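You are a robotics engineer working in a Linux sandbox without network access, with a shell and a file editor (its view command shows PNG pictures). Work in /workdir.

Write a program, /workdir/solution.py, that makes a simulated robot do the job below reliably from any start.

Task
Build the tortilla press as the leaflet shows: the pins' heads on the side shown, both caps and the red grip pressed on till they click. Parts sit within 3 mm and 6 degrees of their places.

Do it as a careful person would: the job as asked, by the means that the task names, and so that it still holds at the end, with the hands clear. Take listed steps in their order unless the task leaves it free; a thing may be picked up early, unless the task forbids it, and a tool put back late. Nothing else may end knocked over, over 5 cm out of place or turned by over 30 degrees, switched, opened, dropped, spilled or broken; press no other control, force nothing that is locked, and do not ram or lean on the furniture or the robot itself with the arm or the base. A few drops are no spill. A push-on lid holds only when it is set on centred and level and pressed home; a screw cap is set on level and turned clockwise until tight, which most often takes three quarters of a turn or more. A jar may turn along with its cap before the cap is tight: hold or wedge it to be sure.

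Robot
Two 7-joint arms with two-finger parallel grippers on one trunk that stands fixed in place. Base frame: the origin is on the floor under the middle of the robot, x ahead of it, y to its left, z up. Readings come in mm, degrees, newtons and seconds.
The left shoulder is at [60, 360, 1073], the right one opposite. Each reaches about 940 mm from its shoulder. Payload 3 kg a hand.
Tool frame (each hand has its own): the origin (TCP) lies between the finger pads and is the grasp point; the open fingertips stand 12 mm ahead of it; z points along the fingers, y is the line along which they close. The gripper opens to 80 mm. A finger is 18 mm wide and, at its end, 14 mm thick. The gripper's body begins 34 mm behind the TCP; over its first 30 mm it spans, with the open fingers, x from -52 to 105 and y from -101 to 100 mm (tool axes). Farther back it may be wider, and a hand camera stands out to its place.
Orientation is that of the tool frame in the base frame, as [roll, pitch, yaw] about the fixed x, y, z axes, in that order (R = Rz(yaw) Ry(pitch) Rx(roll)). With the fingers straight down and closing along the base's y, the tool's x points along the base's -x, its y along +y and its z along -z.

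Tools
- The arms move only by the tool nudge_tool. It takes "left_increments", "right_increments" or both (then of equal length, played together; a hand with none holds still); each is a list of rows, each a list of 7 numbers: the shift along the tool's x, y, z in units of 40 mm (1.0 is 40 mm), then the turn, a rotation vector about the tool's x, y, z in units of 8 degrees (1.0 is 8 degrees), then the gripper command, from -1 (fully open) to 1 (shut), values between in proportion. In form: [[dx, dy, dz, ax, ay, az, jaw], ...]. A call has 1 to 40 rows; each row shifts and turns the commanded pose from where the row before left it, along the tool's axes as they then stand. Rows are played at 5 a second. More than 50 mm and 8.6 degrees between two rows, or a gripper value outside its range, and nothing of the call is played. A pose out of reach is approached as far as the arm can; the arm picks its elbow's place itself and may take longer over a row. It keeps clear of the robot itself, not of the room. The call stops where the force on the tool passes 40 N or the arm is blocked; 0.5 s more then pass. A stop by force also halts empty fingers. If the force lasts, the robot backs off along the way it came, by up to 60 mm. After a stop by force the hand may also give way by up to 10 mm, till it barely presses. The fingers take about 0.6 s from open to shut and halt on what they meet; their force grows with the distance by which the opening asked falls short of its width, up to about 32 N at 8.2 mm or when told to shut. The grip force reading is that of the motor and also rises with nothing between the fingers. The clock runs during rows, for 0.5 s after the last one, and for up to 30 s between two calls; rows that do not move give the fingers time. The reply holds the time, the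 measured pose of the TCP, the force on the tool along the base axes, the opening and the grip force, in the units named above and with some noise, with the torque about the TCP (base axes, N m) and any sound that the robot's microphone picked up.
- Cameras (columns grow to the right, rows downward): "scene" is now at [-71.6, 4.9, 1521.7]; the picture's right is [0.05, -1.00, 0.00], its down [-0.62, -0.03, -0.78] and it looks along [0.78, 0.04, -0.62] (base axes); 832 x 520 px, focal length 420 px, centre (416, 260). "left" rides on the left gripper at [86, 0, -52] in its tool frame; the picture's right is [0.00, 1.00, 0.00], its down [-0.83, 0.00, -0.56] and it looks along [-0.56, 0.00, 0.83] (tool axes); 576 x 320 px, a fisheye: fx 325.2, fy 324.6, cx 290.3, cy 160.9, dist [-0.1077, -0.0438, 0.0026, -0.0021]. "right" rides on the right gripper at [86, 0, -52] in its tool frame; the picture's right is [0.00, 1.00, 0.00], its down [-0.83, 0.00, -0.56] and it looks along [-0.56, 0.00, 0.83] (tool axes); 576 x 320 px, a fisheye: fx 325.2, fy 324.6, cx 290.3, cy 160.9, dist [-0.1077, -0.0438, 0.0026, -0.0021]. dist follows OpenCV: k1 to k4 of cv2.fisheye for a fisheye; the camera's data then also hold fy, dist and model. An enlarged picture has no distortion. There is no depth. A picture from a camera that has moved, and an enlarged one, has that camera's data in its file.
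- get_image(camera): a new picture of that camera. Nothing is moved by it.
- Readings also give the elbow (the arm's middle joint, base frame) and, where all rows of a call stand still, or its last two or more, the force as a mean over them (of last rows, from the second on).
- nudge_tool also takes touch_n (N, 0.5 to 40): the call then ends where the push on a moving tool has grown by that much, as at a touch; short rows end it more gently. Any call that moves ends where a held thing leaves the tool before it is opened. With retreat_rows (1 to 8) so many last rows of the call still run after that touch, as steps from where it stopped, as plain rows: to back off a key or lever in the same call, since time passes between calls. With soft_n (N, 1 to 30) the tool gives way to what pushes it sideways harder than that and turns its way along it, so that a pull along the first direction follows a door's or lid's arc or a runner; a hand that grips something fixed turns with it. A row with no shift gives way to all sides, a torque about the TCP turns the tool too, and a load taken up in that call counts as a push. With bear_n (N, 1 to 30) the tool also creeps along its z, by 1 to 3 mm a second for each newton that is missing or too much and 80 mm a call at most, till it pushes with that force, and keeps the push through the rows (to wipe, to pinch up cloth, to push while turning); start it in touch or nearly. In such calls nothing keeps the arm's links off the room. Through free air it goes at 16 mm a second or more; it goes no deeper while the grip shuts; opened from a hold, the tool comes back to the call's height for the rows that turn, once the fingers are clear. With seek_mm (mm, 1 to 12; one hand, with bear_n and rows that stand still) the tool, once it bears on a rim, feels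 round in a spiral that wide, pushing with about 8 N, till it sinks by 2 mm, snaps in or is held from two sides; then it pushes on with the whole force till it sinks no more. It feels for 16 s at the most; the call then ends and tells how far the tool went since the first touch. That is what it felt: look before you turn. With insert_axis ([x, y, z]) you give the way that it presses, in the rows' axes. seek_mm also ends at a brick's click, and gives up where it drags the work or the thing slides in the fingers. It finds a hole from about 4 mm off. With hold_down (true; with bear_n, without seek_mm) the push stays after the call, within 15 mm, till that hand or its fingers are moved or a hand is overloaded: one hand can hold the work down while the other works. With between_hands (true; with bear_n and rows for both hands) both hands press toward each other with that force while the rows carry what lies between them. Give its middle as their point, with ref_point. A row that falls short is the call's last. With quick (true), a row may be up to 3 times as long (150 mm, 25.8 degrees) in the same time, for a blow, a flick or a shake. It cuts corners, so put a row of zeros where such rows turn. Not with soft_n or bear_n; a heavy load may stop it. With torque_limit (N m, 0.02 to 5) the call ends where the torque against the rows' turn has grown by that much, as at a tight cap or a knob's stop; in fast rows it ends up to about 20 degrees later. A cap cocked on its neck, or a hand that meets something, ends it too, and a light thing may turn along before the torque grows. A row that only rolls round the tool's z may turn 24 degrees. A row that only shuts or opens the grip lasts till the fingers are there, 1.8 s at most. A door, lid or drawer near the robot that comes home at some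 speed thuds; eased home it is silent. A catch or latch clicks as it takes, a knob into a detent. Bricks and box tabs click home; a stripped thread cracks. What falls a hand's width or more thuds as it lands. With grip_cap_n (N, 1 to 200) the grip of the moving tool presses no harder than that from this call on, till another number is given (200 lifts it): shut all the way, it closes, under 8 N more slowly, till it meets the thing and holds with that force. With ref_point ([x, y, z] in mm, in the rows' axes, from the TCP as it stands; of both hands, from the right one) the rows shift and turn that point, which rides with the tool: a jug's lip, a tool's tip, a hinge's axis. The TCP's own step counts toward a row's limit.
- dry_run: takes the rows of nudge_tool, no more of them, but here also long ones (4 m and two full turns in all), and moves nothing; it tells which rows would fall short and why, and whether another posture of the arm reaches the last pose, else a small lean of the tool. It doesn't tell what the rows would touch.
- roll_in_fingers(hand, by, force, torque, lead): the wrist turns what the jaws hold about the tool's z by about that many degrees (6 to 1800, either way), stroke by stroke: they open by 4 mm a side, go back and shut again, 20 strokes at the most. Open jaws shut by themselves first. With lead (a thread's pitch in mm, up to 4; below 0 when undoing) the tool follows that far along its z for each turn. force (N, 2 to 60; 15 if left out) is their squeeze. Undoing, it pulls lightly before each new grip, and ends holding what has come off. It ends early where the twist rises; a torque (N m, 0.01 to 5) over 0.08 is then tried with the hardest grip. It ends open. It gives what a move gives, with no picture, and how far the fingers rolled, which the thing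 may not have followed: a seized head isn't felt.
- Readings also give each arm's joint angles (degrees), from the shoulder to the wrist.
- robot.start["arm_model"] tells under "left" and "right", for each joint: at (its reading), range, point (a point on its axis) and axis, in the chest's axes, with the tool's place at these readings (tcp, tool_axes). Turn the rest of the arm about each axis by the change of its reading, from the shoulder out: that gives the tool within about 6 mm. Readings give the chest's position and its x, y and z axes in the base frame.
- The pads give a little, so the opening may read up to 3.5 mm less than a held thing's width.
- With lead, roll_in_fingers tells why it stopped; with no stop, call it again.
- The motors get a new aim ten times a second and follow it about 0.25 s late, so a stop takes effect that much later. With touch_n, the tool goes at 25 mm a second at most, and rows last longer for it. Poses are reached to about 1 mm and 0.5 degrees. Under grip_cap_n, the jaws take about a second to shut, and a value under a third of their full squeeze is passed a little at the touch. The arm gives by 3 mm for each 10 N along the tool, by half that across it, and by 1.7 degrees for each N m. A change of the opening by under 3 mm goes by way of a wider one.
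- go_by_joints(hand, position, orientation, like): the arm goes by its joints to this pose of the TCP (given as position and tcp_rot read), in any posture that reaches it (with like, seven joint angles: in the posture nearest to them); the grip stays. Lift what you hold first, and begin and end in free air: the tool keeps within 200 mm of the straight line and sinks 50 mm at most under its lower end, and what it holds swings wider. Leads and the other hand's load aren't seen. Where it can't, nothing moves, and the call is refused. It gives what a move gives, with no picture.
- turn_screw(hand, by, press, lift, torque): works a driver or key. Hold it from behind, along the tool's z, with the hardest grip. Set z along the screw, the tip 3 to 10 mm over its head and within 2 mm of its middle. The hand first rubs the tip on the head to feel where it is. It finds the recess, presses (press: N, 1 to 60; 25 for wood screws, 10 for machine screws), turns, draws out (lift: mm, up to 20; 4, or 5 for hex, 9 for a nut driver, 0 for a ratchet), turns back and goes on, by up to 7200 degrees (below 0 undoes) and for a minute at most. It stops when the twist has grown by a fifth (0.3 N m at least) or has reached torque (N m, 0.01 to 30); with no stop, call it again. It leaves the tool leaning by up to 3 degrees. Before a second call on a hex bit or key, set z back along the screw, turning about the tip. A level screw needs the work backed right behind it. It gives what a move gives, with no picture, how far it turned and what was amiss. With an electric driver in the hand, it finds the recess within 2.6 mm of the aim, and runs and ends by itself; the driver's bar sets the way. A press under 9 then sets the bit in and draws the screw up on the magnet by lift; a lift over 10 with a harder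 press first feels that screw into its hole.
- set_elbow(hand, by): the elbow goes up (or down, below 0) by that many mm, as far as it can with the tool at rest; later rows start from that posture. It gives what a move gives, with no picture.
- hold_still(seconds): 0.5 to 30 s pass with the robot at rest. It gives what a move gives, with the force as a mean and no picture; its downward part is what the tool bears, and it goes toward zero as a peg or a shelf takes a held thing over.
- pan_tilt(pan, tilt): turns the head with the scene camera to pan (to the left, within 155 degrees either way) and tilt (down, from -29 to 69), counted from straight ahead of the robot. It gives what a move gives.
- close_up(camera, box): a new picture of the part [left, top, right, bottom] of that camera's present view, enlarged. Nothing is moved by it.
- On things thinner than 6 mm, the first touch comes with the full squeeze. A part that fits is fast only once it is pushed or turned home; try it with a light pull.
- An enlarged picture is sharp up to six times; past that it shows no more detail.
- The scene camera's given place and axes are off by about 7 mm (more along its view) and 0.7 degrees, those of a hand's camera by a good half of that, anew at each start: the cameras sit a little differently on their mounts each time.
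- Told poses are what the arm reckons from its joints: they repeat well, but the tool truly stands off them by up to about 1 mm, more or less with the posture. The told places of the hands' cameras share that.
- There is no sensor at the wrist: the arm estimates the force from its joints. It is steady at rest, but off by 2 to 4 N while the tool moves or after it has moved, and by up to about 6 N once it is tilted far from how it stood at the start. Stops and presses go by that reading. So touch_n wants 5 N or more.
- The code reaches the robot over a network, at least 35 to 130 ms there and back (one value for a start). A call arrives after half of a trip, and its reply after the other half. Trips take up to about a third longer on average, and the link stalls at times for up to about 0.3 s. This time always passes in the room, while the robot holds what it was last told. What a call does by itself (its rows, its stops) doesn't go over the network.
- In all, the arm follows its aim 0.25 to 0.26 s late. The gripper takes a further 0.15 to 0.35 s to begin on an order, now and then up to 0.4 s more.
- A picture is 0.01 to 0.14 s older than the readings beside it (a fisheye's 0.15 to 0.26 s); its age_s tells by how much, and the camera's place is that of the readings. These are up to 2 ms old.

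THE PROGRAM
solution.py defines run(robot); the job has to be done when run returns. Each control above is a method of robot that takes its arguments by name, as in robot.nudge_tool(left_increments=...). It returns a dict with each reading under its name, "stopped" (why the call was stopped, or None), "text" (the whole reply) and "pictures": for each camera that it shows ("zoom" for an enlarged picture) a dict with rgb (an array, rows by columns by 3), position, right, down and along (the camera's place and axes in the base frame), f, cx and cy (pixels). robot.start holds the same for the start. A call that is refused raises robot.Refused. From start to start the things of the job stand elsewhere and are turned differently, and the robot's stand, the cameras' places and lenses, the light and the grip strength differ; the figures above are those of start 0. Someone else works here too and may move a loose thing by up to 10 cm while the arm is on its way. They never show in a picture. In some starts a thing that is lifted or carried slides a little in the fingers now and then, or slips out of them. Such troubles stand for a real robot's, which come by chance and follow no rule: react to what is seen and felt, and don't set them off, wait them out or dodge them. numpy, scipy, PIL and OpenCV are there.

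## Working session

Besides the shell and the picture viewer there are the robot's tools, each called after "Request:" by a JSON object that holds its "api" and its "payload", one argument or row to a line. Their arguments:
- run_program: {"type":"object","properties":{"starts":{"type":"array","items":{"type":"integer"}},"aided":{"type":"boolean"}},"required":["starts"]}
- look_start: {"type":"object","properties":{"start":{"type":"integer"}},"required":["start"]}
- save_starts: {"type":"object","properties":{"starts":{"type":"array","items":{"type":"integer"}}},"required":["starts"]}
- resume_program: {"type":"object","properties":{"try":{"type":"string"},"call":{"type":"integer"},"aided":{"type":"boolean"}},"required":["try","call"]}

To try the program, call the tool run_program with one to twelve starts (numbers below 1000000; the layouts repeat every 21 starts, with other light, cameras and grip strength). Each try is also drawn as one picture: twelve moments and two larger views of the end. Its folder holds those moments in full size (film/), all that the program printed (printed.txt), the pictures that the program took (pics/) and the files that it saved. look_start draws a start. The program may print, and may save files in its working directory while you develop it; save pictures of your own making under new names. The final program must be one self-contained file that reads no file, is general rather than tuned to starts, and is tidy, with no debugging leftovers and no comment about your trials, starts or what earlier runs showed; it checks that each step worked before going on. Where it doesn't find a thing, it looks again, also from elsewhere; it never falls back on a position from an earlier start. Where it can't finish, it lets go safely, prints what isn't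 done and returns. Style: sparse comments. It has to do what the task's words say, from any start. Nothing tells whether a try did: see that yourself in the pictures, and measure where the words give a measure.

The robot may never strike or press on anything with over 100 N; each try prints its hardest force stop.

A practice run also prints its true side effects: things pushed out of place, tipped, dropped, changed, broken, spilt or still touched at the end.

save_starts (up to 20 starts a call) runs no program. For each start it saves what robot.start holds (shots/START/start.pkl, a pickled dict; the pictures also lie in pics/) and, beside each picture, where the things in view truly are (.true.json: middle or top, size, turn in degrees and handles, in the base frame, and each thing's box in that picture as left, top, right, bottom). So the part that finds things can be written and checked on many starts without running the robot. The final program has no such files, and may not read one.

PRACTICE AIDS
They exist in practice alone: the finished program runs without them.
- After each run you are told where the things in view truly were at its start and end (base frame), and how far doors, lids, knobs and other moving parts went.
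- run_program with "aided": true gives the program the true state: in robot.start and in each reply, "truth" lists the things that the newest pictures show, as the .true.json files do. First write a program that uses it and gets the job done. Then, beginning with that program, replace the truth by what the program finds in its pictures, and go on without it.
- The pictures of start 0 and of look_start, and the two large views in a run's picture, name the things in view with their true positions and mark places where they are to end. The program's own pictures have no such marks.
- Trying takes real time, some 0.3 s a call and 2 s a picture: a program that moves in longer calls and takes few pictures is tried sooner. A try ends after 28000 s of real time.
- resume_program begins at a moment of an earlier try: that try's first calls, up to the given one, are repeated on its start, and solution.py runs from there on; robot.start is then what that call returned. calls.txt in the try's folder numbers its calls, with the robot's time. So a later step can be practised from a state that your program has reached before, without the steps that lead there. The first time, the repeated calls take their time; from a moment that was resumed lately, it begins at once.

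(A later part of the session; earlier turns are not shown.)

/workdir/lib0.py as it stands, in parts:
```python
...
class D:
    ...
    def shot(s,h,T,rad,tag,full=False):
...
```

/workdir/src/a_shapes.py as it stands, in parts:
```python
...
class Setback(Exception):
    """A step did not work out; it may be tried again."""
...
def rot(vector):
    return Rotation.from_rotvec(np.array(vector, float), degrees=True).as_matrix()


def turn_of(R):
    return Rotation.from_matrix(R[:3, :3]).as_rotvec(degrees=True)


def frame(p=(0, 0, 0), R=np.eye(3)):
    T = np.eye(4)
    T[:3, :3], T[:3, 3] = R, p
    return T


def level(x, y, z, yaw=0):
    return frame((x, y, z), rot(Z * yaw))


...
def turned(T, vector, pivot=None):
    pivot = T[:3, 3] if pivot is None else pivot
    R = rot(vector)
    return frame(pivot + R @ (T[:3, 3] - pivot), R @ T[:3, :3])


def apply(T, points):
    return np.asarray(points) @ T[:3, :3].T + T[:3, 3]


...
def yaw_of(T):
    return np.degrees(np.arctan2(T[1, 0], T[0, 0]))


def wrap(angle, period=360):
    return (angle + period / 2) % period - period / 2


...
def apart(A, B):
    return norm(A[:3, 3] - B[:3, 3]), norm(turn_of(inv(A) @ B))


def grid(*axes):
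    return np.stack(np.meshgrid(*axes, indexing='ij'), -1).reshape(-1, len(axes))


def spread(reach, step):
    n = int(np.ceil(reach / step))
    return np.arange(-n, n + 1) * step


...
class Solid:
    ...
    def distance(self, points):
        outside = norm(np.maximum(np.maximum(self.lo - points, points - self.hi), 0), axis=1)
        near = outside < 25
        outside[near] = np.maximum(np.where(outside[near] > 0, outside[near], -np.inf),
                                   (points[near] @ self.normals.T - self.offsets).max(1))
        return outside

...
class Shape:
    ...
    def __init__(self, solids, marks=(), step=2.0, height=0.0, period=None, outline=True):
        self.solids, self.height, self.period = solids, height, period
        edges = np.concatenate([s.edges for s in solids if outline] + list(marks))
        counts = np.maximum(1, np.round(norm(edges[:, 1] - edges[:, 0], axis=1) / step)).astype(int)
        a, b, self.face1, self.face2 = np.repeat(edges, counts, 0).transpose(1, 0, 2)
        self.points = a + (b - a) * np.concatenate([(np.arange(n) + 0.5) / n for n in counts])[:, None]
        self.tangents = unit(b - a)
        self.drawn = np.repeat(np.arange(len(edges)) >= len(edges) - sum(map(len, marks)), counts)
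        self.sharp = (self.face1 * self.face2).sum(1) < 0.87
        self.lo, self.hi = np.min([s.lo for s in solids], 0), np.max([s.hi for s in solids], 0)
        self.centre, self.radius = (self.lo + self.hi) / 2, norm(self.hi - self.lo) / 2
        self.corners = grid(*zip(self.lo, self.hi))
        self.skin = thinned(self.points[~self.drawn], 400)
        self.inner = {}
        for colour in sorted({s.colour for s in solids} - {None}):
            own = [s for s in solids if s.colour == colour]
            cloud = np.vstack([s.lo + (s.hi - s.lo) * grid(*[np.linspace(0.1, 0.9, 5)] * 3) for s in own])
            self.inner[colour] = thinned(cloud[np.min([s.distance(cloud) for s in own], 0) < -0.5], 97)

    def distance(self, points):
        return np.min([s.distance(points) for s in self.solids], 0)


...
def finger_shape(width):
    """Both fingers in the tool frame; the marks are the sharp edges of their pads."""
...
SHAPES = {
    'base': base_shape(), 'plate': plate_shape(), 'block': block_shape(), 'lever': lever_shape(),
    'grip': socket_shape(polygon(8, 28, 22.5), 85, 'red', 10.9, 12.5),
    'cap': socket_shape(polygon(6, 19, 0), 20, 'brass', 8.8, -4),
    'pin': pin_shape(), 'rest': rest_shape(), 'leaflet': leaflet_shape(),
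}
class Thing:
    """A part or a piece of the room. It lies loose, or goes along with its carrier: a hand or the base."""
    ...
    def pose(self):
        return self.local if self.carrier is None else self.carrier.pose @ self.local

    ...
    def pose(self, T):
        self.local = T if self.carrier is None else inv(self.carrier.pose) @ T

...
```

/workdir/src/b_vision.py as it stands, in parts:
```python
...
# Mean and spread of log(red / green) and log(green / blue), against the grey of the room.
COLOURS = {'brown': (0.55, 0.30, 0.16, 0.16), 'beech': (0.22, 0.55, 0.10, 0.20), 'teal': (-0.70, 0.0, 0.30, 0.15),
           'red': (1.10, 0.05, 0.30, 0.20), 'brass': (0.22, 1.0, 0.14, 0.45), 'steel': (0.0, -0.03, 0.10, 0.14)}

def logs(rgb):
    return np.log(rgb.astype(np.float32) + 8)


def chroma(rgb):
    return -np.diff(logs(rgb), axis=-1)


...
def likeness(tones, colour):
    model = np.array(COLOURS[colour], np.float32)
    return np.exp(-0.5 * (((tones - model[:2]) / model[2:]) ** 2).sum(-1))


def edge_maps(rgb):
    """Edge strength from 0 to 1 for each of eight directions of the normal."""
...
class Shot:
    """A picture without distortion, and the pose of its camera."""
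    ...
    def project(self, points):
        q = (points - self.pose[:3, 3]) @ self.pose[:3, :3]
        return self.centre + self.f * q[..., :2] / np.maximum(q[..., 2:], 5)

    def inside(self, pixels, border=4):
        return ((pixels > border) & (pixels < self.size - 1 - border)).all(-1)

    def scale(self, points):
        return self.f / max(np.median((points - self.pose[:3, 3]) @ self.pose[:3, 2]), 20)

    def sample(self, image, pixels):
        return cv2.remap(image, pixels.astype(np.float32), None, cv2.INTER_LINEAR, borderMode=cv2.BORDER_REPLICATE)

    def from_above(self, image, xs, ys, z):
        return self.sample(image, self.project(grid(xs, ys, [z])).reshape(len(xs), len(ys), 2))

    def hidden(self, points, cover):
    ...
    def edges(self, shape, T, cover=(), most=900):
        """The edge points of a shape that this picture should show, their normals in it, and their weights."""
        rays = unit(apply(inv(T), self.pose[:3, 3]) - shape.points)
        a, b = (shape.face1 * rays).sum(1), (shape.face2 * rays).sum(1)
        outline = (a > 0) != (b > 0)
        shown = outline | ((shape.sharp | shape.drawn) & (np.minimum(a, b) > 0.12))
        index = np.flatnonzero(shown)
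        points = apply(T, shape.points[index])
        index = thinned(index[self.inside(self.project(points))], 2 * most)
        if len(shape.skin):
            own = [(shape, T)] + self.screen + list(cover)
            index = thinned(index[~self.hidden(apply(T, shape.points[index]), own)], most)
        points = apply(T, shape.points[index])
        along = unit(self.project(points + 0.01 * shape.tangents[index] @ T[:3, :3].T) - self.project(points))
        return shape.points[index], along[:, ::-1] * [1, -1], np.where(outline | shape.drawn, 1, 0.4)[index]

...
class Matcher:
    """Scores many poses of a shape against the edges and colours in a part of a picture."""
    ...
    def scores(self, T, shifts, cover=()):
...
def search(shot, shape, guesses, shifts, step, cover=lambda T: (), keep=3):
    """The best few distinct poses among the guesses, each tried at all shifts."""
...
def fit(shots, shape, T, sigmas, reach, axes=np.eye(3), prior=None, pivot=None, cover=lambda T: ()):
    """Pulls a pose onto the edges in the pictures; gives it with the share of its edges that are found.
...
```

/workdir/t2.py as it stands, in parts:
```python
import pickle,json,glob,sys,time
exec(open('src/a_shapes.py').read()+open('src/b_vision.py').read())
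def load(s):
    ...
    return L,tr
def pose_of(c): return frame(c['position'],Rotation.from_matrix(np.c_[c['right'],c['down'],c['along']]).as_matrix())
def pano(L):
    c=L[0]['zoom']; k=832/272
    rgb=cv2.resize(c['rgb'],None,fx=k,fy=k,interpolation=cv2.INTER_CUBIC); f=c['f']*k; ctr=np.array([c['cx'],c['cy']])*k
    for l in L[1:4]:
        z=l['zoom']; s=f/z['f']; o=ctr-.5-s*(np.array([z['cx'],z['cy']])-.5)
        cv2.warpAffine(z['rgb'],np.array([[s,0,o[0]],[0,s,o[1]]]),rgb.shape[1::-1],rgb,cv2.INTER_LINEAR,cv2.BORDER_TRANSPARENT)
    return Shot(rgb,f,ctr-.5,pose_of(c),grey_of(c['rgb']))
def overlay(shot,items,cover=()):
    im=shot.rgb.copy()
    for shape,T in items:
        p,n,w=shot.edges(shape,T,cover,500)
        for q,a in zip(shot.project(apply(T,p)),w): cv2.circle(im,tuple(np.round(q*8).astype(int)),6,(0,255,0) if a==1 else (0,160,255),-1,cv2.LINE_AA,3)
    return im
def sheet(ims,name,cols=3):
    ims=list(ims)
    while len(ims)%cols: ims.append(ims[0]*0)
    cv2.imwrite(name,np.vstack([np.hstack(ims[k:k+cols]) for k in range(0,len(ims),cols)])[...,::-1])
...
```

View /workdir/pics/a.png

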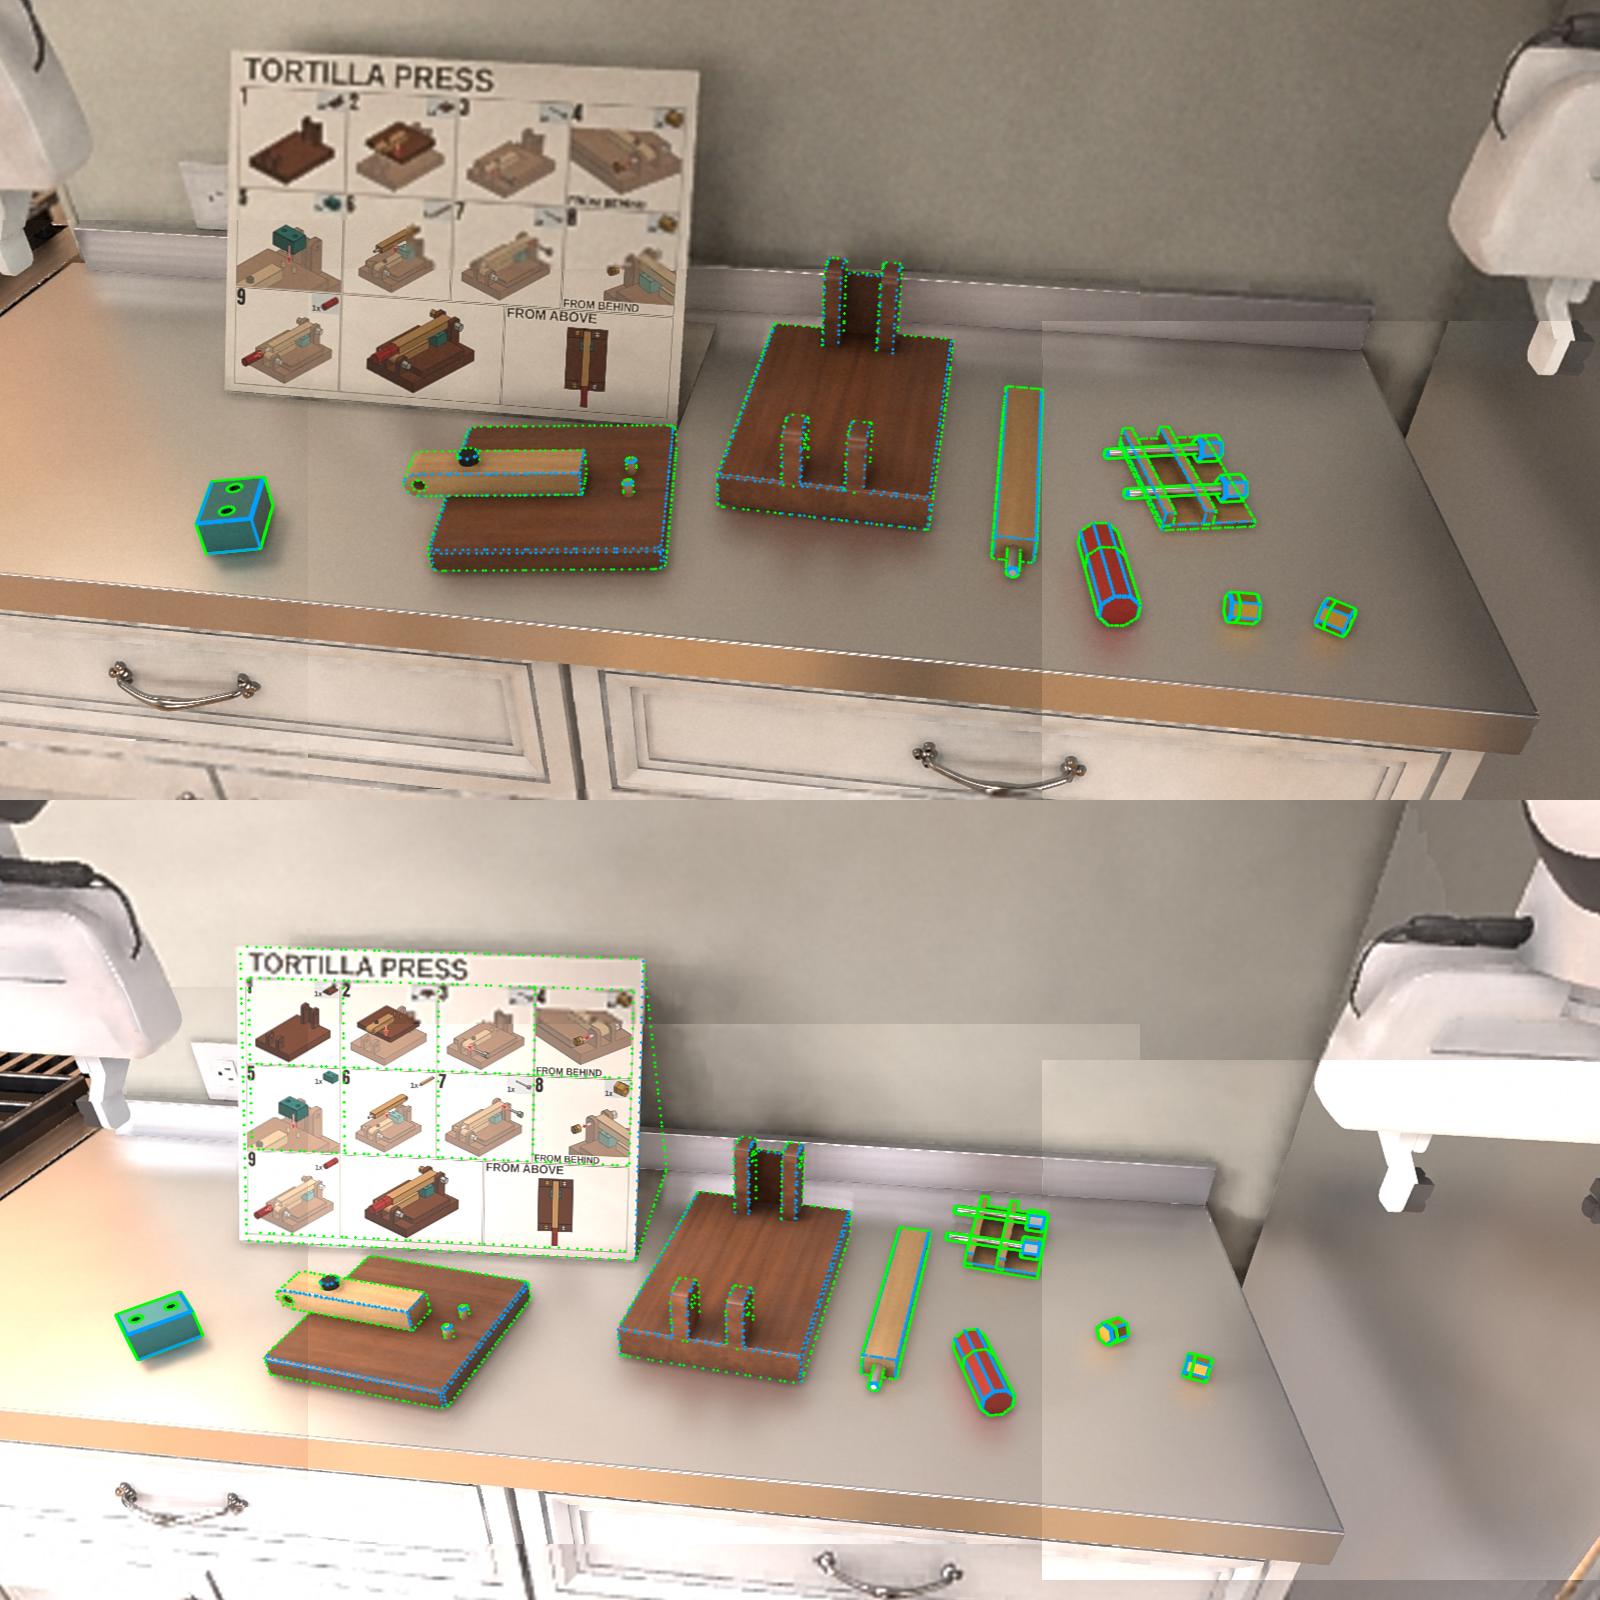

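```bash
cd /workdir; python3 - <<'E'
s=open('src/b_vision.py').read()
a=s.index("COLOURS = "); b=s.index("def logs")
s=s[:a]+'''COLOURS = {'brown': (0.37, 0.25, 0.10, 0.13), 'beech': (0.19, 0.32, 0.08, 0.11), 'teal': (-0.60, -0.02, 0.25, 0.12),
           'red': (0.88, 0.12, 0.25, 0.15), 'brass': (0.20, 0.80, 0.12, 0.28), 'steel': (0.01, 0.0, 0.08, 0.10)}


'''+s[b:]
open('src/b_vision.py','w').write(s)
E
cat > src/c_room.py <<'E'


# ---------------------------------------------------------------- the counter and what lies on it

COUNTER_HEIGHT, COUNTER_DEPTH = 915, 490
TINTS = {'base': 'brown', 'plate': 'brown', 'block': 'teal', 'lever': 'beech', 'grip': 'red', 'rest': 'beech',
         'cap': 'brass', 'pin': 'steel'}
PIN_SLOTS = [frame((0, y, 14.7)) for y in (-28, 28)]


def stances(kind):
    """The ways in which a part can lie on a level face; the usual one comes first."""
    usual = frame((0, 0, SHAPES[kind].height))
    return {'pin': [frame((0, 0, 7.4), rot(Y * 4))],
            'cap': [usual, frame((0, 0, 10), rot(Y * 90)), frame((0, 0, 10), rot(Y * -90))],
            'block': [usual, frame((0, 0, 20), rot(Y * 90)), frame((0, 0, 28), rot(X * 90))],
            'lever': [usual, frame((0, 0, 16), rot(X * 90))]}.get(kind, [usual])


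def camera_pose(picture):
    axes = Rotation.from_matrix(np.c_[picture['right'], picture['down'], picture['along']]).as_matrix()
    return frame(picture['position'], axes)


def long_lines(strength, share):
    """For each row of a map, how strong the straightest line through it is along nearly all its length."""
    rows, columns = np.indices(strength.shape, np.float32)
    wide = cv2.dilate(strength, np.ones((3, 1)))
    sheared = [cv2.remap(wide, columns, rows + slope * (columns - columns.mean()), cv2.INTER_LINEAR)
               for slope in np.linspace(-0.06, 0.06, 25, dtype=np.float32)]
    return np.percentile(sheared, share, axis=2).max(0)


class Room:
    """What is known of the counter and the things on it."""

    def __init__(self):
        kinds = ['leaflet', 'base', 'plate', 'block', 'lever', 'grip', 'rest', 'cap', 'cap', 'pin', 'pin']
        self.things = [Thing(kind) for kind in kinds]
        self.leaflet, self.base, self.plate, self.block, self.lever, self.grip, self.rest = self.things[:7]
        self.top, self.front, self.right = COUNTER_HEIGHT, None, None

    def known(self, *but):
        return [t for t in self.things if t.local is not None and t not in but]

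    def cover(self, thing, riders_only=False):
        """What may hide a thing, for any pose that it is tried in."""
        def shapes(T):
            return [(t.shape, T @ t.local if t.carrier is thing else t.pose) for t in self.known(thing)
                    if t.carrier is thing or not riders_only]
        return shapes

    def find_counter(self, shot):
        xs, ys = np.arange(330, 1000, 2.0), np.arange(-300, 550, 2.0)
        lines = long_lines(edge_maps(shot.from_above(shot.rgb, xs, ys, self.top))[4], 25)
        marked = np.r_[np.flatnonzero(lines > 0.25), len(xs)]
        if len(marked) < 2 or np.diff(marked).max() < 100:
            raise Setback('the edge of the counter is not in view')
        self.front = xs[marked[np.diff(marked).argmax()]] - 3
        xs, ys = self.front + np.arange(15, 470, 2.0), np.arange(-150, -800, -2.0)
        lines = long_lines(edge_maps(shot.from_above(shot.rgb, xs, ys, self.top))[0].T.copy(), 25)
        self.right = ys[np.argmax(lines > min(0.12, 0.7 * lines.max()))] - 3

    def settle(self, shot, thing, T, reach, slack=1.0):
        """Fits the pose of a thing that lies on something; slack is how well its height is known."""
        tilt = 2.5 if thing.kind == 'pin' else 0.3
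        return fit([shot], thing.shape, T, (10, 10, slack, tilt, tilt, 5), reach, cover=self.cover(thing))

    def match(self, shot, thing, guess, reach, turn, slack=1.0):
        """The best pose near a guess, and a merit from 0 to 1."""
        shape = thing.shape
        step = max(min(shape.radius / 9, 4.5) * (1 if reach > 12 else 0.6), 1.5 / shot.scale(guess[None, :3, 3]))
        yaws = spread(turn, min(np.degrees(1.3 * step / shape.radius), 8))
        shifts = grid(spread(reach, step), spread(reach, step), [0])
        found = search(shot, shape, [turned(guess, Z * a) for a in yaws], shifts, step,
                       self.cover(thing, turn > 20))
        best = guess, 0
        for score, T in found:
            if score > 0.8 * found[0][0]:
                T, support = self.settle(shot, thing, T, step, slack)
                best = max(best, (T, np.sqrt(score * support)), key=lambda b: b[1])
        return best

    def spots(self, shot, thing, z, count=3):
        """Where the picture has the colour of a thing, apart from the things that are accounted for."""
        free = np.ones(shot.rgb.shape[:2], np.float32)
        for other in self.known(thing):
            for solid in other.shape.solids:
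                outline = cv2.convexHull(shot.project(apply(other.pose, solid.edges[:, 0])).astype(np.int32))
                if other.kind == 'leaflet' or TINTS[other.kind] == TINTS[thing.kind] or thing.kind == 'pin':
                    cv2.fillConvexPoly(free, outline, 0)
        xs, ys = self.front + np.arange(0, COUNTER_DEPTH, 2.0), self.right + np.arange(0, 1300, 2.0)
        view = shot.from_above(shot.rgb, xs, ys, z)
        heat = likeness(chroma(view) - shot.grey, TINTS[thing.kind])
        heat *= shot.from_above(cv2.erode(free, np.ones((7, 7))), xs, ys, z)
        edgy = np.max(edge_maps(view), 0)
        heat *= edgy if thing.kind == 'pin' else np.minimum(cv2.GaussianBlur(edgy, (0, 0), 12) * 25, 1)
        heat = cv2.GaussianBlur(heat, (0, 0), thing.shape.radius / 5, borderType=cv2.BORDER_CONSTANT)
        for _ in range(count):
            i, j = np.unravel_index(heat.argmax(), heat.shape)
            yield xs[i], ys[j]
            cv2.circle(heat, (int(j), int(i)), int(thing.shape.radius / 2.5 + 4), 0, -1)

    def is_free(self, thing, T):
        return all(t.shape.distance(apply(inv(t.pose) @ T, thing.shape.skin)).min() > -5
                   and norm(t.pose[:3, 3] - T[:3, 3]) > 8 for t in self.known(thing) if t.carrier is not thing)

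    def guesses(self, shot, thing):
        """Poses to start from when a thing could be anywhere, each with how far to shift and turn it."""
        if thing.kind == 'leaflet':
            for y in range(0, 800, 160):
                yield level(self.front + 285, y, self.top), 90, 4
            return
        if thing.kind == 'pin' and self.rest.local is not None:
            for slot in PIN_SLOTS:
                yield self.rest.pose @ slot, 6, 4
        for stance in stances(thing.kind):
            height = apply(stance, thing.shape.centre)[2] if thing.shape.radius < 100 else 25
            for x, y in self.spots(shot, thing, self.top + height):
                yield level(x, y, self.top) @ stance, 0.35 * thing.shape.radius + 9, 180

    def find(self, shot, thing, slack):
        best = None, 0.45
        thing.local = None
        for guess, reach, turn in self.guesses(shot, thing):
            T, merit = self.match(shot, thing, guess, reach, turn, slack)
            if merit > best[1] and self.is_free(thing, T):
                best = T, merit
            if best[1] > (0.58 if thing.kind in ('pin', 'rest') else 0.68):
                break
        thing.local, thing.merit = best

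    def survey(self, shot, slack=1.5):
        """Confirms where the loose things were, and looks all over the counter for those that are not there."""
        if self.front is None:
            self.find_counter(shot)
        loose = [t for t in self.things if t.carrier is None]
        lost = [t for t in loose if t.local is None]
        for thing in [t for t in loose if t not in lost]:
            T, merit = self.match(shot, thing, thing.pose, 8, 3, slack)
            if merit < 0.52:
                lost.append(thing)
            elif apart(T, thing.pose)[0] > 4:
                thing.pose = T
        for thing in lost:
            thing.local = None
        for thing in sorted(lost, key=self.things.index):
            self.find(shot, thing, slack)
E
python3 - <<'E'
s=open('/workdir/t2.py').read()
s=s.replace("open('src/b_vision.py').read())","open('src/b_vision.py').read()+open('src/c_room.py').read())")
a=s.index("        cv2.warpAffine"); b=s.index("    return Shot(rgb")
s=s[:a]+'''        M=np.array([[s,0,o[0]],[0,s,o[1]]]); size=rgb.shape[1::-1]
        tile=cv2.warpAffine(z['rgb'],M,size,borderMode=cv2.BORDER_REPLICATE).astype(np.float32)
        w=cv2.warpAffine(np.minimum(cv2.distanceTransform(np.pad(np.ones((518,830),np.uint8),1),cv2.DIST_L1,3)/20,1),M,size)[...,None]
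        m=w[...,0]==1; gain=np.median((rgb[m]+1.)/(tile[m]+1),0)
        rgb=np.clip(rgb*(1-w)+tile*gain*w,0,255).astype(np.uint8)
'''+s[b:]
open('/workdir/t2.py','w').write(s)
E
cat > t3.py <<'E'
from t2 import *
for s in map(int,sys.argv[1:] or range(20)):
    L,tr=load(s); sh=pano(L); t0=time.time(); R=Room(); R.survey(sh,10); out=[]
    off=R.base.pose[:3,3]-tr['base'][0][:3,3]
    for t in R.things:
        if t.local is None: out.append(t.kind+' LOST'); continue
        if t.kind not in tr: out.append(f"{t.kind} {t.merit:.2f}"); continue
        P=min(tr[t.kind],key=lambda P:apart(P,t.pose)[0]); d=norm(t.pose[:3,3]-off-P[:3,3]); a=wrap(yaw_of(t.pose)-yaw_of(P),180 if t.kind=='block' else 360)
        out.append(f"{t.kind} {t.merit:.2f}"+(f" !!{d:.0f},{a:.0f}" if d>15 or abs(a)>6 else ''))
    print(s,R.front,R.right,round(tr['leaflet'][0][0,3]-285) if 'leaflet' in tr else '-',' '.join(out),round(time.time()-t0,1),flush=True)
E
python3 t3.py
```

```text
0 509.0 -491.0 500 leaflet 0.65 base 0.77 plate 0.88 block 0.87 lever 0.84 grip 0.75 rest 0.78 cap 0.83 cap 0.80 pin 0.67 !!25,-3 pin 0.73 4.3
1 505.0 -559.0 - leaflet 0.74 base 0.75 plate 0.83 block 0.88 lever 0.83 grip 0.83 rest 0.64 cap 0.87 cap 0.86 pin 0.70 pin 0.63 4.6
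2 527.0 -419.0 498 leaflet 0.67 base 0.73 plate 0.82 block 0.85 lever 0.84 grip 0.83 rest 0.76 cap 0.76 cap 0.81 pin 0.67 pin 0.70 !!19,-5 4.7
3 481.0 -409.0 464 leaflet 0.60 base 0.77 plate 0.87 block 0.87 lever LOST grip 0.78 rest 0.66 cap 0.82 cap 0.80 pin 0.62 pin 0.71 6.1
4 583.0 -431.0 - leaflet 0.49 base 0.78 plate 0.82 block 0.78 lever 0.74 !!16,-1 grip 0.80 rest 0.60 cap 0.76 cap 0.80 pin 0.66 pin 0.65 4.7
5 507.0 -403.0 480 leaflet 0.71 base 0.78 plate 0.85 block 0.85 lever 0.87 grip 0.79 rest 0.81 cap 0.84 cap 0.68 pin 0.69 pin 0.72 4.4
6 513.0 -589.0 498 leaflet 0.75 base 0.77 plate 0.82 block 0.87 lever 0.81 grip 0.79 rest 0.64 !!56,-180 cap 0.83 cap 0.87 pin 0.65 !!304,-38 pin 0.51 !!60,175 4.5
7 499.0 -451.0 498 leaflet 0.64 !!16,-1 base 0.80 plate 0.86 block 0.86 lever 0.85 grip 0.79 rest 0.72 cap 0.83 cap 0.87 pin 0.63 pin 0.70 4.3
8 587.0 -463.0 - leaflet 0.62 base 0.74 plate 0.84 block 0.85 lever 0.81 grip 0.83 rest 0.68 cap 0.86 cap 0.80 pin 0.70 pin 0.71 4.8
9 505.0 -437.0 - leaflet 0.67 base 0.76 plate 0.89 block 0.84 lever 0.79 !!30,-180 grip 0.79 rest 0.75 cap 0.79 cap 0.83 pin 0.70 !!17,-3 pin 0.71 4.6
10 513.0 -445.0 498 leaflet 0.73 base 0.81 plate 0.90 block 0.89 lever 0.82 grip 0.83 rest 0.76 cap 0.79 cap 0.81 pin 0.71 pin 0.76 4.2
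11 499.0 -403.0 - leaflet 0.62 base 0.74 plate 0.84 block 0.87 lever 0.78 grip 0.87 rest 0.69 cap 0.79 cap 0.89 pin 0.68 pin 0.58 5.2
12 513.0 -355.0 495 leaflet 0.65 base 0.80 plate 0.85 block 0.92 lever 0.87 grip 0.86 rest 0.70 cap 0.85 cap 0.83 pin 0.75 !!25,-1 pin 0.74 4.6
13 599.0 -483.0 598 leaflet 0.72 base 0.77 plate 0.88 block 0.87 !!16,1 lever 0.82 grip 0.84 rest 0.69 cap 0.79 cap 0.84 pin 0.69 pin 0.68 4.4
14 481.0 -159.0 - leaflet 0.61 base 0.76 plate 0.87 block 0.91 lever 0.84 grip 0.74 rest 0.49 !!592,-42 cap 0.60 !!1231,158 cap 0.58 !!1200,141 pin 0.67 !!1353,34 pin 0.64 !!1420,39 6.5
15 509.0 -461.0 504 leaflet 0.67 !!24,0 base 0.76 plate 0.87 block 0.89 lever 0.80 grip 0.88 rest 0.62 !!22,1 cap 0.79 cap 0.81 pin 0.70 pin 0.68 4.7
16 505.0 -489.0 - leaflet 0.65 base 0.76 plate 0.79 block 0.85 lever 0.80 grip 0.80 !!18,1 rest 0.62 cap 0.78 cap 0.80 pin 0.62 pin 0.61 4.9
17 519.0 -361.0 - leaflet 0.77 base 0.81 plate 0.85 block 0.91 lever 0.83 !!13,-180 grip 0.84 rest 0.63 cap 0.79 cap 0.75 pin 0.67 pin 0.68 4.6
18 507.0 -533.0 498 leaflet 0.75 !!16,3 base 0.78 plate 0.83 block 0.85 lever 0.81 grip 0.80 rest 0.58 cap 0.79 cap 0.78 pin 0.77 pin 0.76 4.6
19 507.0 -463.0 - leaflet 0.73 base 0.78 plate 0.87 block 0.90 lever 0.79 grip 0.76 rest 0.63 !!18,0 cap 0.89 cap 0.83 pin 0.62 !!15,-0 pin 0.64 4.3
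```

```bash
cd /workdir; python3 - <<'E'
s=open('src/a_shapes.py').read()
s=s.replace('''        edges = np.concatenate([s.edges for s in solids if outline] + list(marks))
''','''        features = [s.edges for s in solids if outline] + list(marks)
        edges = np.concatenate(features)
''')
s=s.replace('''        self.drawn = np.repeat(np.arange(len(edges)) >= len(edges) - sum(map(len, marks)), counts)
''','''        self.feature = np.repeat(np.repeat(np.arange(len(features)), list(map(len, features))), counts)
        self.drawn = self.feature >= len(features) - len(marks)
''')
open('src/a_shapes.py','w').write(s)
s=open('src/b_vision.py').read()
a=s.index("        index = np.flatnonzero(shown)"); b=s.index("        points = apply(T, shape.points[index])\n        along")
s=s[:a]+'''        index = np.flatnonzero(shown & self.inside(self.project(apply(T, shape.points))))
        sizes = np.bincount(shape.feature[index])
        # Small features get more than their share of the points: they tell one end from the other.
        share = 1.3 * most / np.sqrt(sizes[shape.feature[index]]) / max(np.sqrt(sizes).sum(), 1)
        index = index[np.diff(np.cumsum(np.minimum(share, 1)).astype(int), prepend=0) > 0]
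        if len(shape.skin):
            index = index[~self.hidden(apply(T, shape.points[index]), [(shape, T), *self.screen, *cover])]
'''+s[b:]
open('src/b_vision.py','w').write(s)
s=open('src/c_room.py').read()
a=s.index("def long_lines"); b=s.index("class Room")
s=s[:a]+s[b:]
a=s.index("    def find_counter"); b=s.index("    def settle")
s=s[:a]+'''    def find_counter(self, shot):
        """The front edge is the long line that has the widest blank stretch behind it; it ends at the right corner."""
        xs, ys = np.arange(330, 1000, 2.0), np.arange(550, -800, -2.0)
        strength = cv2.dilate(edge_maps(shot.from_above(shot.rgb, xs, ys, self.top))[4], np.ones((3, 1)))
        rows, columns = np.indices(strength.shape, np.float32)
        sheared = np.array([shot.sample(strength, np.dstack([columns, rows + slope * ys / 2]))
                            for slope in np.linspace(-0.06, 0.06, 31)])
        lines = np.percentile(sheared[..., ys > -300], 25, axis=2)
        marked = np.r_[np.flatnonzero(lines.max(0) > 0.25), len(xs)]
        if len(marked) < 2 or np.diff(marked).max() < 100:
            raise Setback('the edge of the counter is not in view')
        last = marked[np.diff(marked).argmax()]
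        near = slice(max(last - 5, 0), last + 1)
        slope, row = np.unravel_index(sheared[:, near][..., ys > -300].mean(2).argmax(), lines[:, near].shape)
        line = sheared[slope, near][row]
        self.front, self.right = xs[near][row], ys[np.where(ys > -200, 0, line - 0.2).cumsum().argmax()]

'''+s[b:]
s=s.replace("if other.kind == 'leaflet' or TINTS[other.kind] == TINTS[thing.kind] or thing.kind == 'pin':","if solid.colour in (None, TINTS[thing.kind]) or thing.kind == 'pin':")
s=s.replace("count=3","count=4")
s=s.replace('''    def survey(self, shot, slack=1.5):''','''    def survey(self, shot, slack=2.0):''')
s=s.replace('''        if self.front is None:
            self.find_counter(shot)
''','')
s+='''
    def register(self, shot, seen):
        """The error in the pose of the scene camera, from where its picture puts the base and where that truly is."""
        T, support = fit([shot], self.base.shape, seen, (6, 6, 9, 0.6, 0.6, 0.6), 2, shot.pose[:3, :3],
                         self.base.pose, shot.pose[:3, 3], self.cover(self.base))
        return inv(shot.pose) @ self.base.pose @ inv(T) @ shot.pose
'''
open('src/c_room.py','w').write(s)
E
cat > t3.py <<'E'
from t2 import *
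ims=[]
for s in map(int,sys.argv[1:] or range(20)):
    L,tr=load(s); sh=pano(L); t0=time.time(); R=Room(); R.find_counter(sh); R.find(sh,R.leaflet,10); R.find(sh,R.base,10); out=[]
    seen=R.base.pose; R.base.pose=tr['base'][0]; sh.pose=sh.pose@R.register(sh,seen); R.leaflet.local=None; R.find_counter(sh); R.survey(sh)
    for t in R.things:
        if t.local is None: out.append(t.kind+' LOST'); continue
        if t.kind not in tr: out.append(f"{t.kind} {t.merit:.2f}"); continue
        P=min(tr[t.kind],key=lambda P:apart(P,t.pose)[0]); d=norm(t.pose[:3,3]-P[:3,3]); a=wrap(yaw_of(t.pose)-yaw_of(P),180 if t.kind=='block' else 360)
        out.append(f"{t.kind} {t.merit:.2f}/{d:.0f}"+(f" !!{a:.0f}" if d>15 or abs(a)>6 else ''))
    print(s,np.round([R.front,R.right,*(R.leaflet.pose[:2,3]-[R.front,R.right])]),' '.join(out),round(time.time()-t0,1),flush=True)
    if sys.argv[1:]: ims.append(overlay(sh,[(t.shape,t.pose) for t in R.known()])[400:1000,500:2100])
if ims: sheet(ims,'pics/a.png',1)
E
python3 t3.py
```

```text
0 [ 502. -502.  290.  807.] leaflet 0.69/7 base 0.74/0 plate 0.85/4 block 0.87/2 lever 0.79/4 grip 0.69/1 rest 0.75 cap 0.83/1 cap 0.78/1 pin 0.66/9 pin 0.72/7 5.0
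1 [ 498. -556.  274.  841.] leaflet 0.73 base 0.74/0 plate 0.81/10 block 0.87/8 lever 0.82/8 grip 0.76/4 rest 0.61 cap 0.86/2 cap 0.86/2 pin 0.62/4 pin 0.62/424 !!-178 5.4
2 [ 502. -406.  286.  817.] leaflet 0.67/6 base 0.73/0 plate 0.84/4 block 0.85/2 lever 0.83/1 grip 0.78/1 rest 0.76/3 cap 0.75/2 cap 0.81/1 pin 0.65/2 pin 0.68/4 5.6
3 [ 504. -408.  253.  863.] leaflet 0.73/8 base 0.76/0 plate 0.87/3 block 0.89/1 lever 0.73/1 grip 0.73/4 rest 0.64 cap 0.78/1 cap 0.83/1 pin 0.64/4 pin 0.72/3 5.6
4 [ 548. -410.  267.  837.] leaflet 0.71 base 0.72/4 plate 0.85/6 block 0.79/5 lever 0.78/3 grip 0.75/6 rest 0.60/8 cap 0.72/5 cap 0.78/5 pin 0.67/6 pin 0.66/6 5.5
5 [ 500. -410.  272.  805.] leaflet 0.71/9 base 0.76/0 plate 0.83/4 block 0.85/3 lever 0.81/5 grip 0.74/3 rest 0.79/9 cap 0.80/3 cap 0.63/3 pin 0.68/6 pin 0.72/6 6.6
6 [ 496. -560.  287.  821.] leaflet 0.75/3 base 0.75/0 plate 0.85/5 block 0.88/4 lever 0.82/8 grip 0.73/4 rest 0.69/5 cap 0.83/3 cap 0.84/3 pin 0.75/0 pin 0.77/2 5.1
7 [ 502. -452.  288.  816.] leaflet 0.71/8 base 0.80/0 plate 0.84/4 block 0.86/4 lever 0.85/5 grip 0.71/1 rest 0.70 cap 0.83/4 cap 0.86/3 pin 0.64/5 pin 0.68/5 5.1
8 [ 550. -456.  275.  845.] leaflet 0.71 base 0.72/0 plate 0.84/6 block 0.85/3 lever 0.87/1 grip 0.79/4 rest 0.69/3 cap 0.84/1 cap 0.76/1 pin 0.69/2 pin 0.70/2 5.4
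9 [ 508. -456.  285.  823.] leaflet 0.70 base 0.72/0 plate 0.86/3 block 0.84/5 lever 0.78/8 grip 0.74/6 rest 0.75/3 cap 0.76/4 cap 0.80/5 pin 0.69/7 pin 0.69/4 5.4
10 [ 504. -458.  284.  821.] leaflet 0.73/6 base 0.81/0 plate 0.89/2 block 0.87/3 lever 0.83/1 grip 0.77/3 rest 0.75/6 cap 0.81/2 cap 0.80/1 pin 0.72/7 pin 0.76/6 5.9
11 [ 506. -404.  290.  841.] leaflet 0.76 base 0.69/0 plate 0.85/5 block 0.88/7 lever 0.77/3 grip 0.79/3 rest 0.69/6 cap 0.78/2 cap 0.90/2 pin 0.68/5 pin 0.60/4 6.4
12 [ 500. -356.  288.  820.] leaflet 0.67/9 base 0.75/0 plate 0.84/4 block 0.91/4 lever 0.88/4 grip 0.82/2 rest 0.74/10 cap 0.83/3 cap 0.85/3 pin 0.74/10 pin 0.72/8 7.5
13 [ 602. -506.  287.  819.] leaflet 0.76/7 base 0.76/0 plate 0.85/5 block 0.86/4 lever 0.85/1 grip 0.77/4 rest 0.68/6 cap 0.78/2 cap 0.86/2 pin 0.69/6 pin 0.70/4 6.5
14 [ 508. -456.  286.  834.] leaflet 0.73 base 0.72/0 plate 0.86/4 block 0.90/4 lever 0.84/3 grip 0.71/5 rest 0.62/28 !!-178 cap 0.89/2 cap 0.73/3 pin 0.54/197 !!33 pin 0.70/12 8.4
15 [ 502. -456.  286.  822.] leaflet 0.73/2 base 0.79/0 plate 0.87/4 block 0.87/5 lever 0.82/2 grip 0.83/2 rest 0.63/5 cap 0.76/3 cap 0.77/2 pin 0.71/4 pin 0.69/3 6.5
16 [ 508. -510.  275.  840.] leaflet 0.70 base 0.75/0 plate 0.82/4 block 0.86/3 lever 0.79/4 grip 0.74/9 rest 0.62 cap 0.77/7 cap 0.79/7 pin 0.64/2 pin 0.62/2 8.3
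17 [ 496. -350.  281.  845.] leaflet 0.75 base 0.78/0 plate 0.84/9 block 0.91/9 lever 0.82/5 grip 0.77/2 rest 0.63/13 cap 0.78/4 cap 0.76/3 pin 0.66/5 pin 0.65/5 6.7
18 [ 502. -506.  286.  819.] leaflet 0.75/6 base 0.74/0 plate 0.83/3 block 0.85/2 lever 0.81/2 grip 0.74/2 rest 0.65/7 cap 0.75/1 cap 0.77/1 pin 0.75/6 pin 0.75/5 6.1
19 [ 502. -452.  257.  831.] leaflet 0.70 base 0.80/0 plate 0.86/7 block 0.90/6 lever 0.76/2 grip 0.70/2 rest 0.62/5 cap 0.88/4 cap 0.81/3 pin 0.66/4 pin 0.65/2 7.9
```

```bash
cd /workdir; python3 t3.py 1 14
```

```text
1 [ 498. -556.  274.  841.] leaflet 0.73 base 0.74/0 plate 0.81/10 block 0.87/8 lever 0.82/8 grip 0.76/4 rest 0.61 cap 0.86/2 cap 0.86/2 pin 0.62/4 pin 0.62/424 !!-178 6.9
14 [ 508. -456.  286.  834.] leaflet 0.73 base 0.72/0 plate 0.86/4 block 0.90/4 lever 0.84/3 grip 0.71/5 rest 0.62/28 !!-178 cap 0.89/2 cap 0.73/3 pin 0.54/197 !!33 pin 0.70/12 8.1
```

View /workdir/pics/a.png

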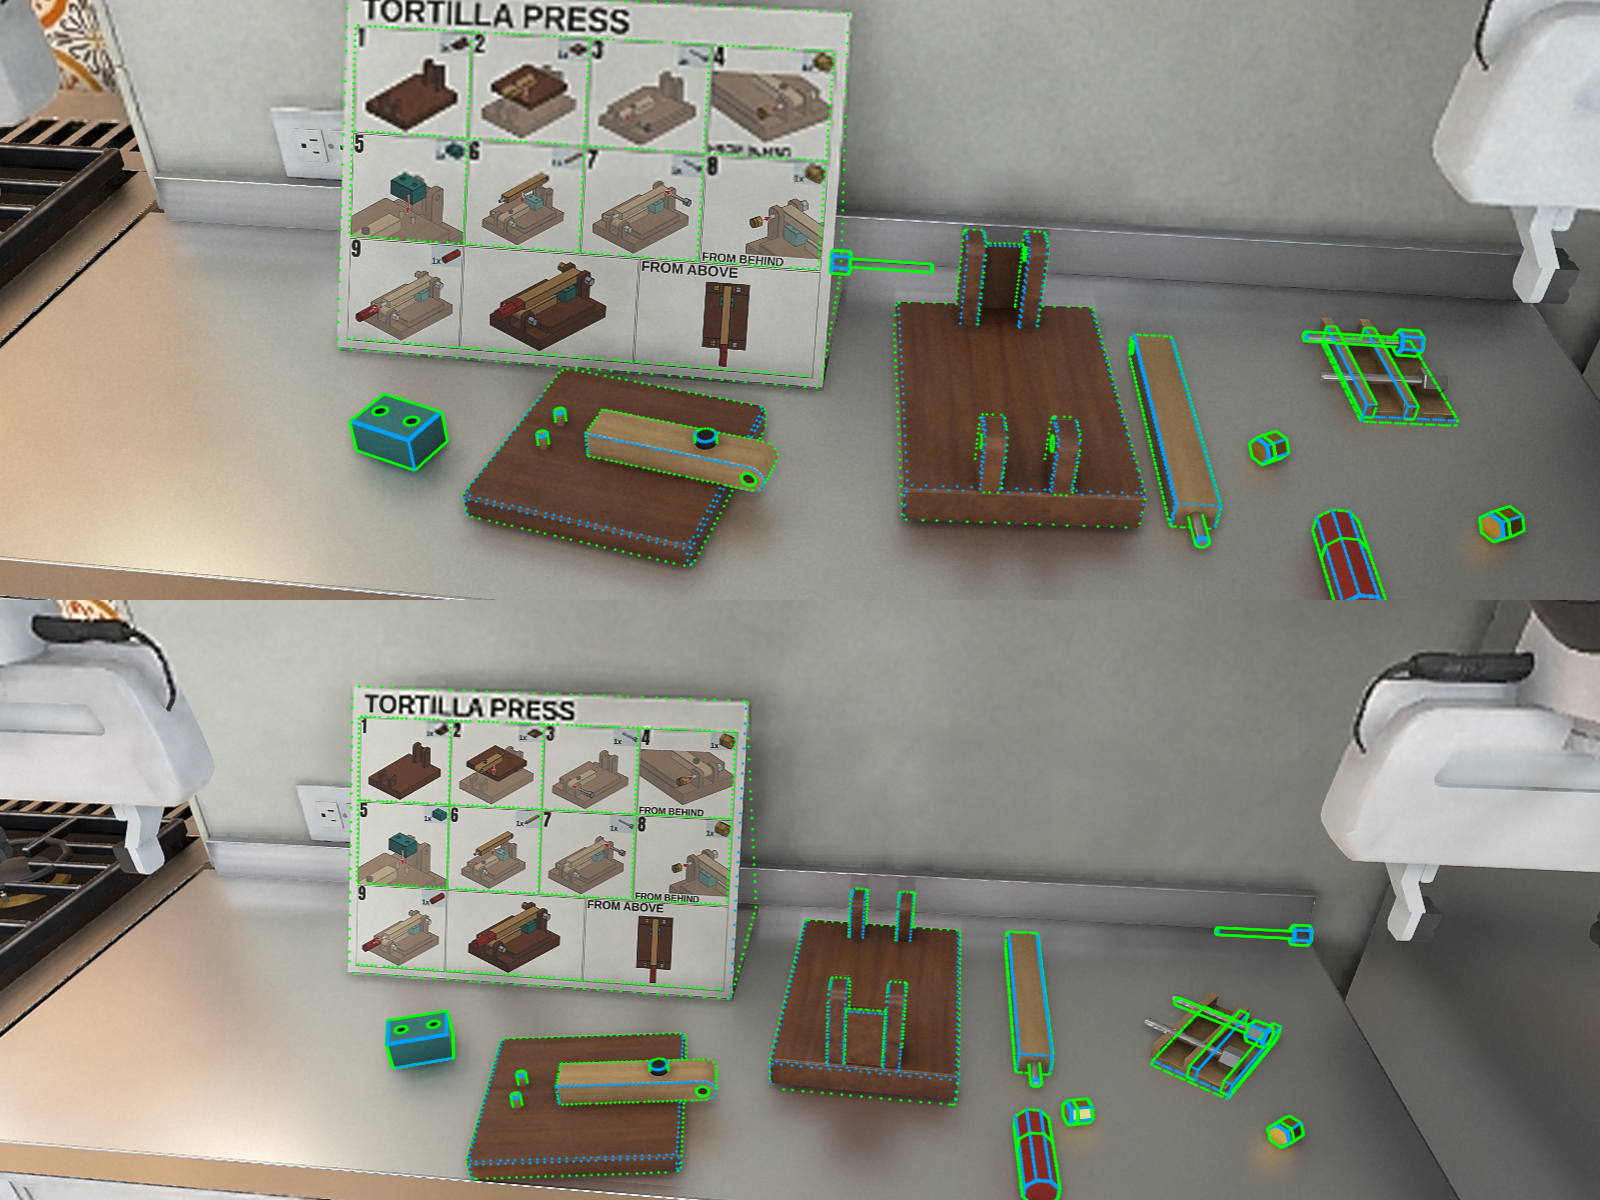

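```bash
cd /workdir; cat > t4.py <<'E'
from t2 import *
NOM=frame([86.1,0,-51.6],Rotation.from_matrix(np.array([[0,1,0],[-.827,0,-.5622],[-.5622,0,.827]]).T).as_matrix())
def shot(z,pose,grey=np.zeros(2)): return Shot(z['rgb'],z['f'],(z['cx']-.5,z['cy']-.5),pose,grey)
def calibrate(pics):
    shots=[(shot(z,NOM),finger_shape(w)) for z,w in pics]
    shifts=grid(*[spread(10,1)]*3); T=np.eye(4)
    sc=sum(Matcher(s,f,f.centre,10,1).scores(T,shifts) for s,f in shots)
    return shifts[sc.argmax()],sc.max()/len(shots),shots
if __name__=='__main__':
    L=pickle.load(open('runs/008_start1/log.pkl','rb'))
    cal=None
    for r in (1,):
        pics=[(L[i]['zoom'],L[i]['w']) for i in (9,10)]
        d,sc,shots=calibrate(pics); print(d,sc)
        T,sup=fit([s for s,_ in shots],shots[0][1],frame(d),(4,4,4,.4,.4,.4),1,prior=np.eye(4)); print(T[:3,3],turn_of(T),sup)
    M=inv(T)@NOM
    S=[shot(L[i]['zoom'],frame(*L[i]['pose'])@M) for i in (21,22,23)]
    P=[]
    for x,y in ((820,-381),(876,-379)):
        Q,sup=fit(S,SHAPES['pin'],level(x,y,929.7,93),(3,3,3,.3,.3,2),2); P.append(Q); print(Q[:3,3],yaw_of(Q),sup)
    R=frame((P[0][:3,3]+P[1][:3,3])/2-Z*14.7,P[0][:3,:3]); print(norm(P[0][:3,3]-P[1][:3,3]))
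    ims=[]
    for s in S:
        xs=np.arange(-60,60,.25); ys=np.arange(-80,80,.25)
        for z in (5.2,17):
            im=s.sample(s.rgb,s.project(apply(R,grid(xs,ys,[z]))).reshape(len(xs),len(ys),2))
            im[::40,::4]=(255,0,255); im[::4,::40]=(255,0,255); ims.append(im)
    sheet(ims[:4],'pics/a.png',2)
E
python3 t4.py
```

```text
[ 4 -1 -5] 0.939367847460689
[ 4.42409149 -0.77317504 -5.65638645] [-0.14753559 -0.21399693  0.06167895] 1.0
[ 820.54740258 -382.01132156  931.13005177] 92.65734601757364 0.6053979804482184
[ 876.52761133 -379.141958    931.03421078] 92.47698412046246 0.618636230389347
56.053779577764864
```

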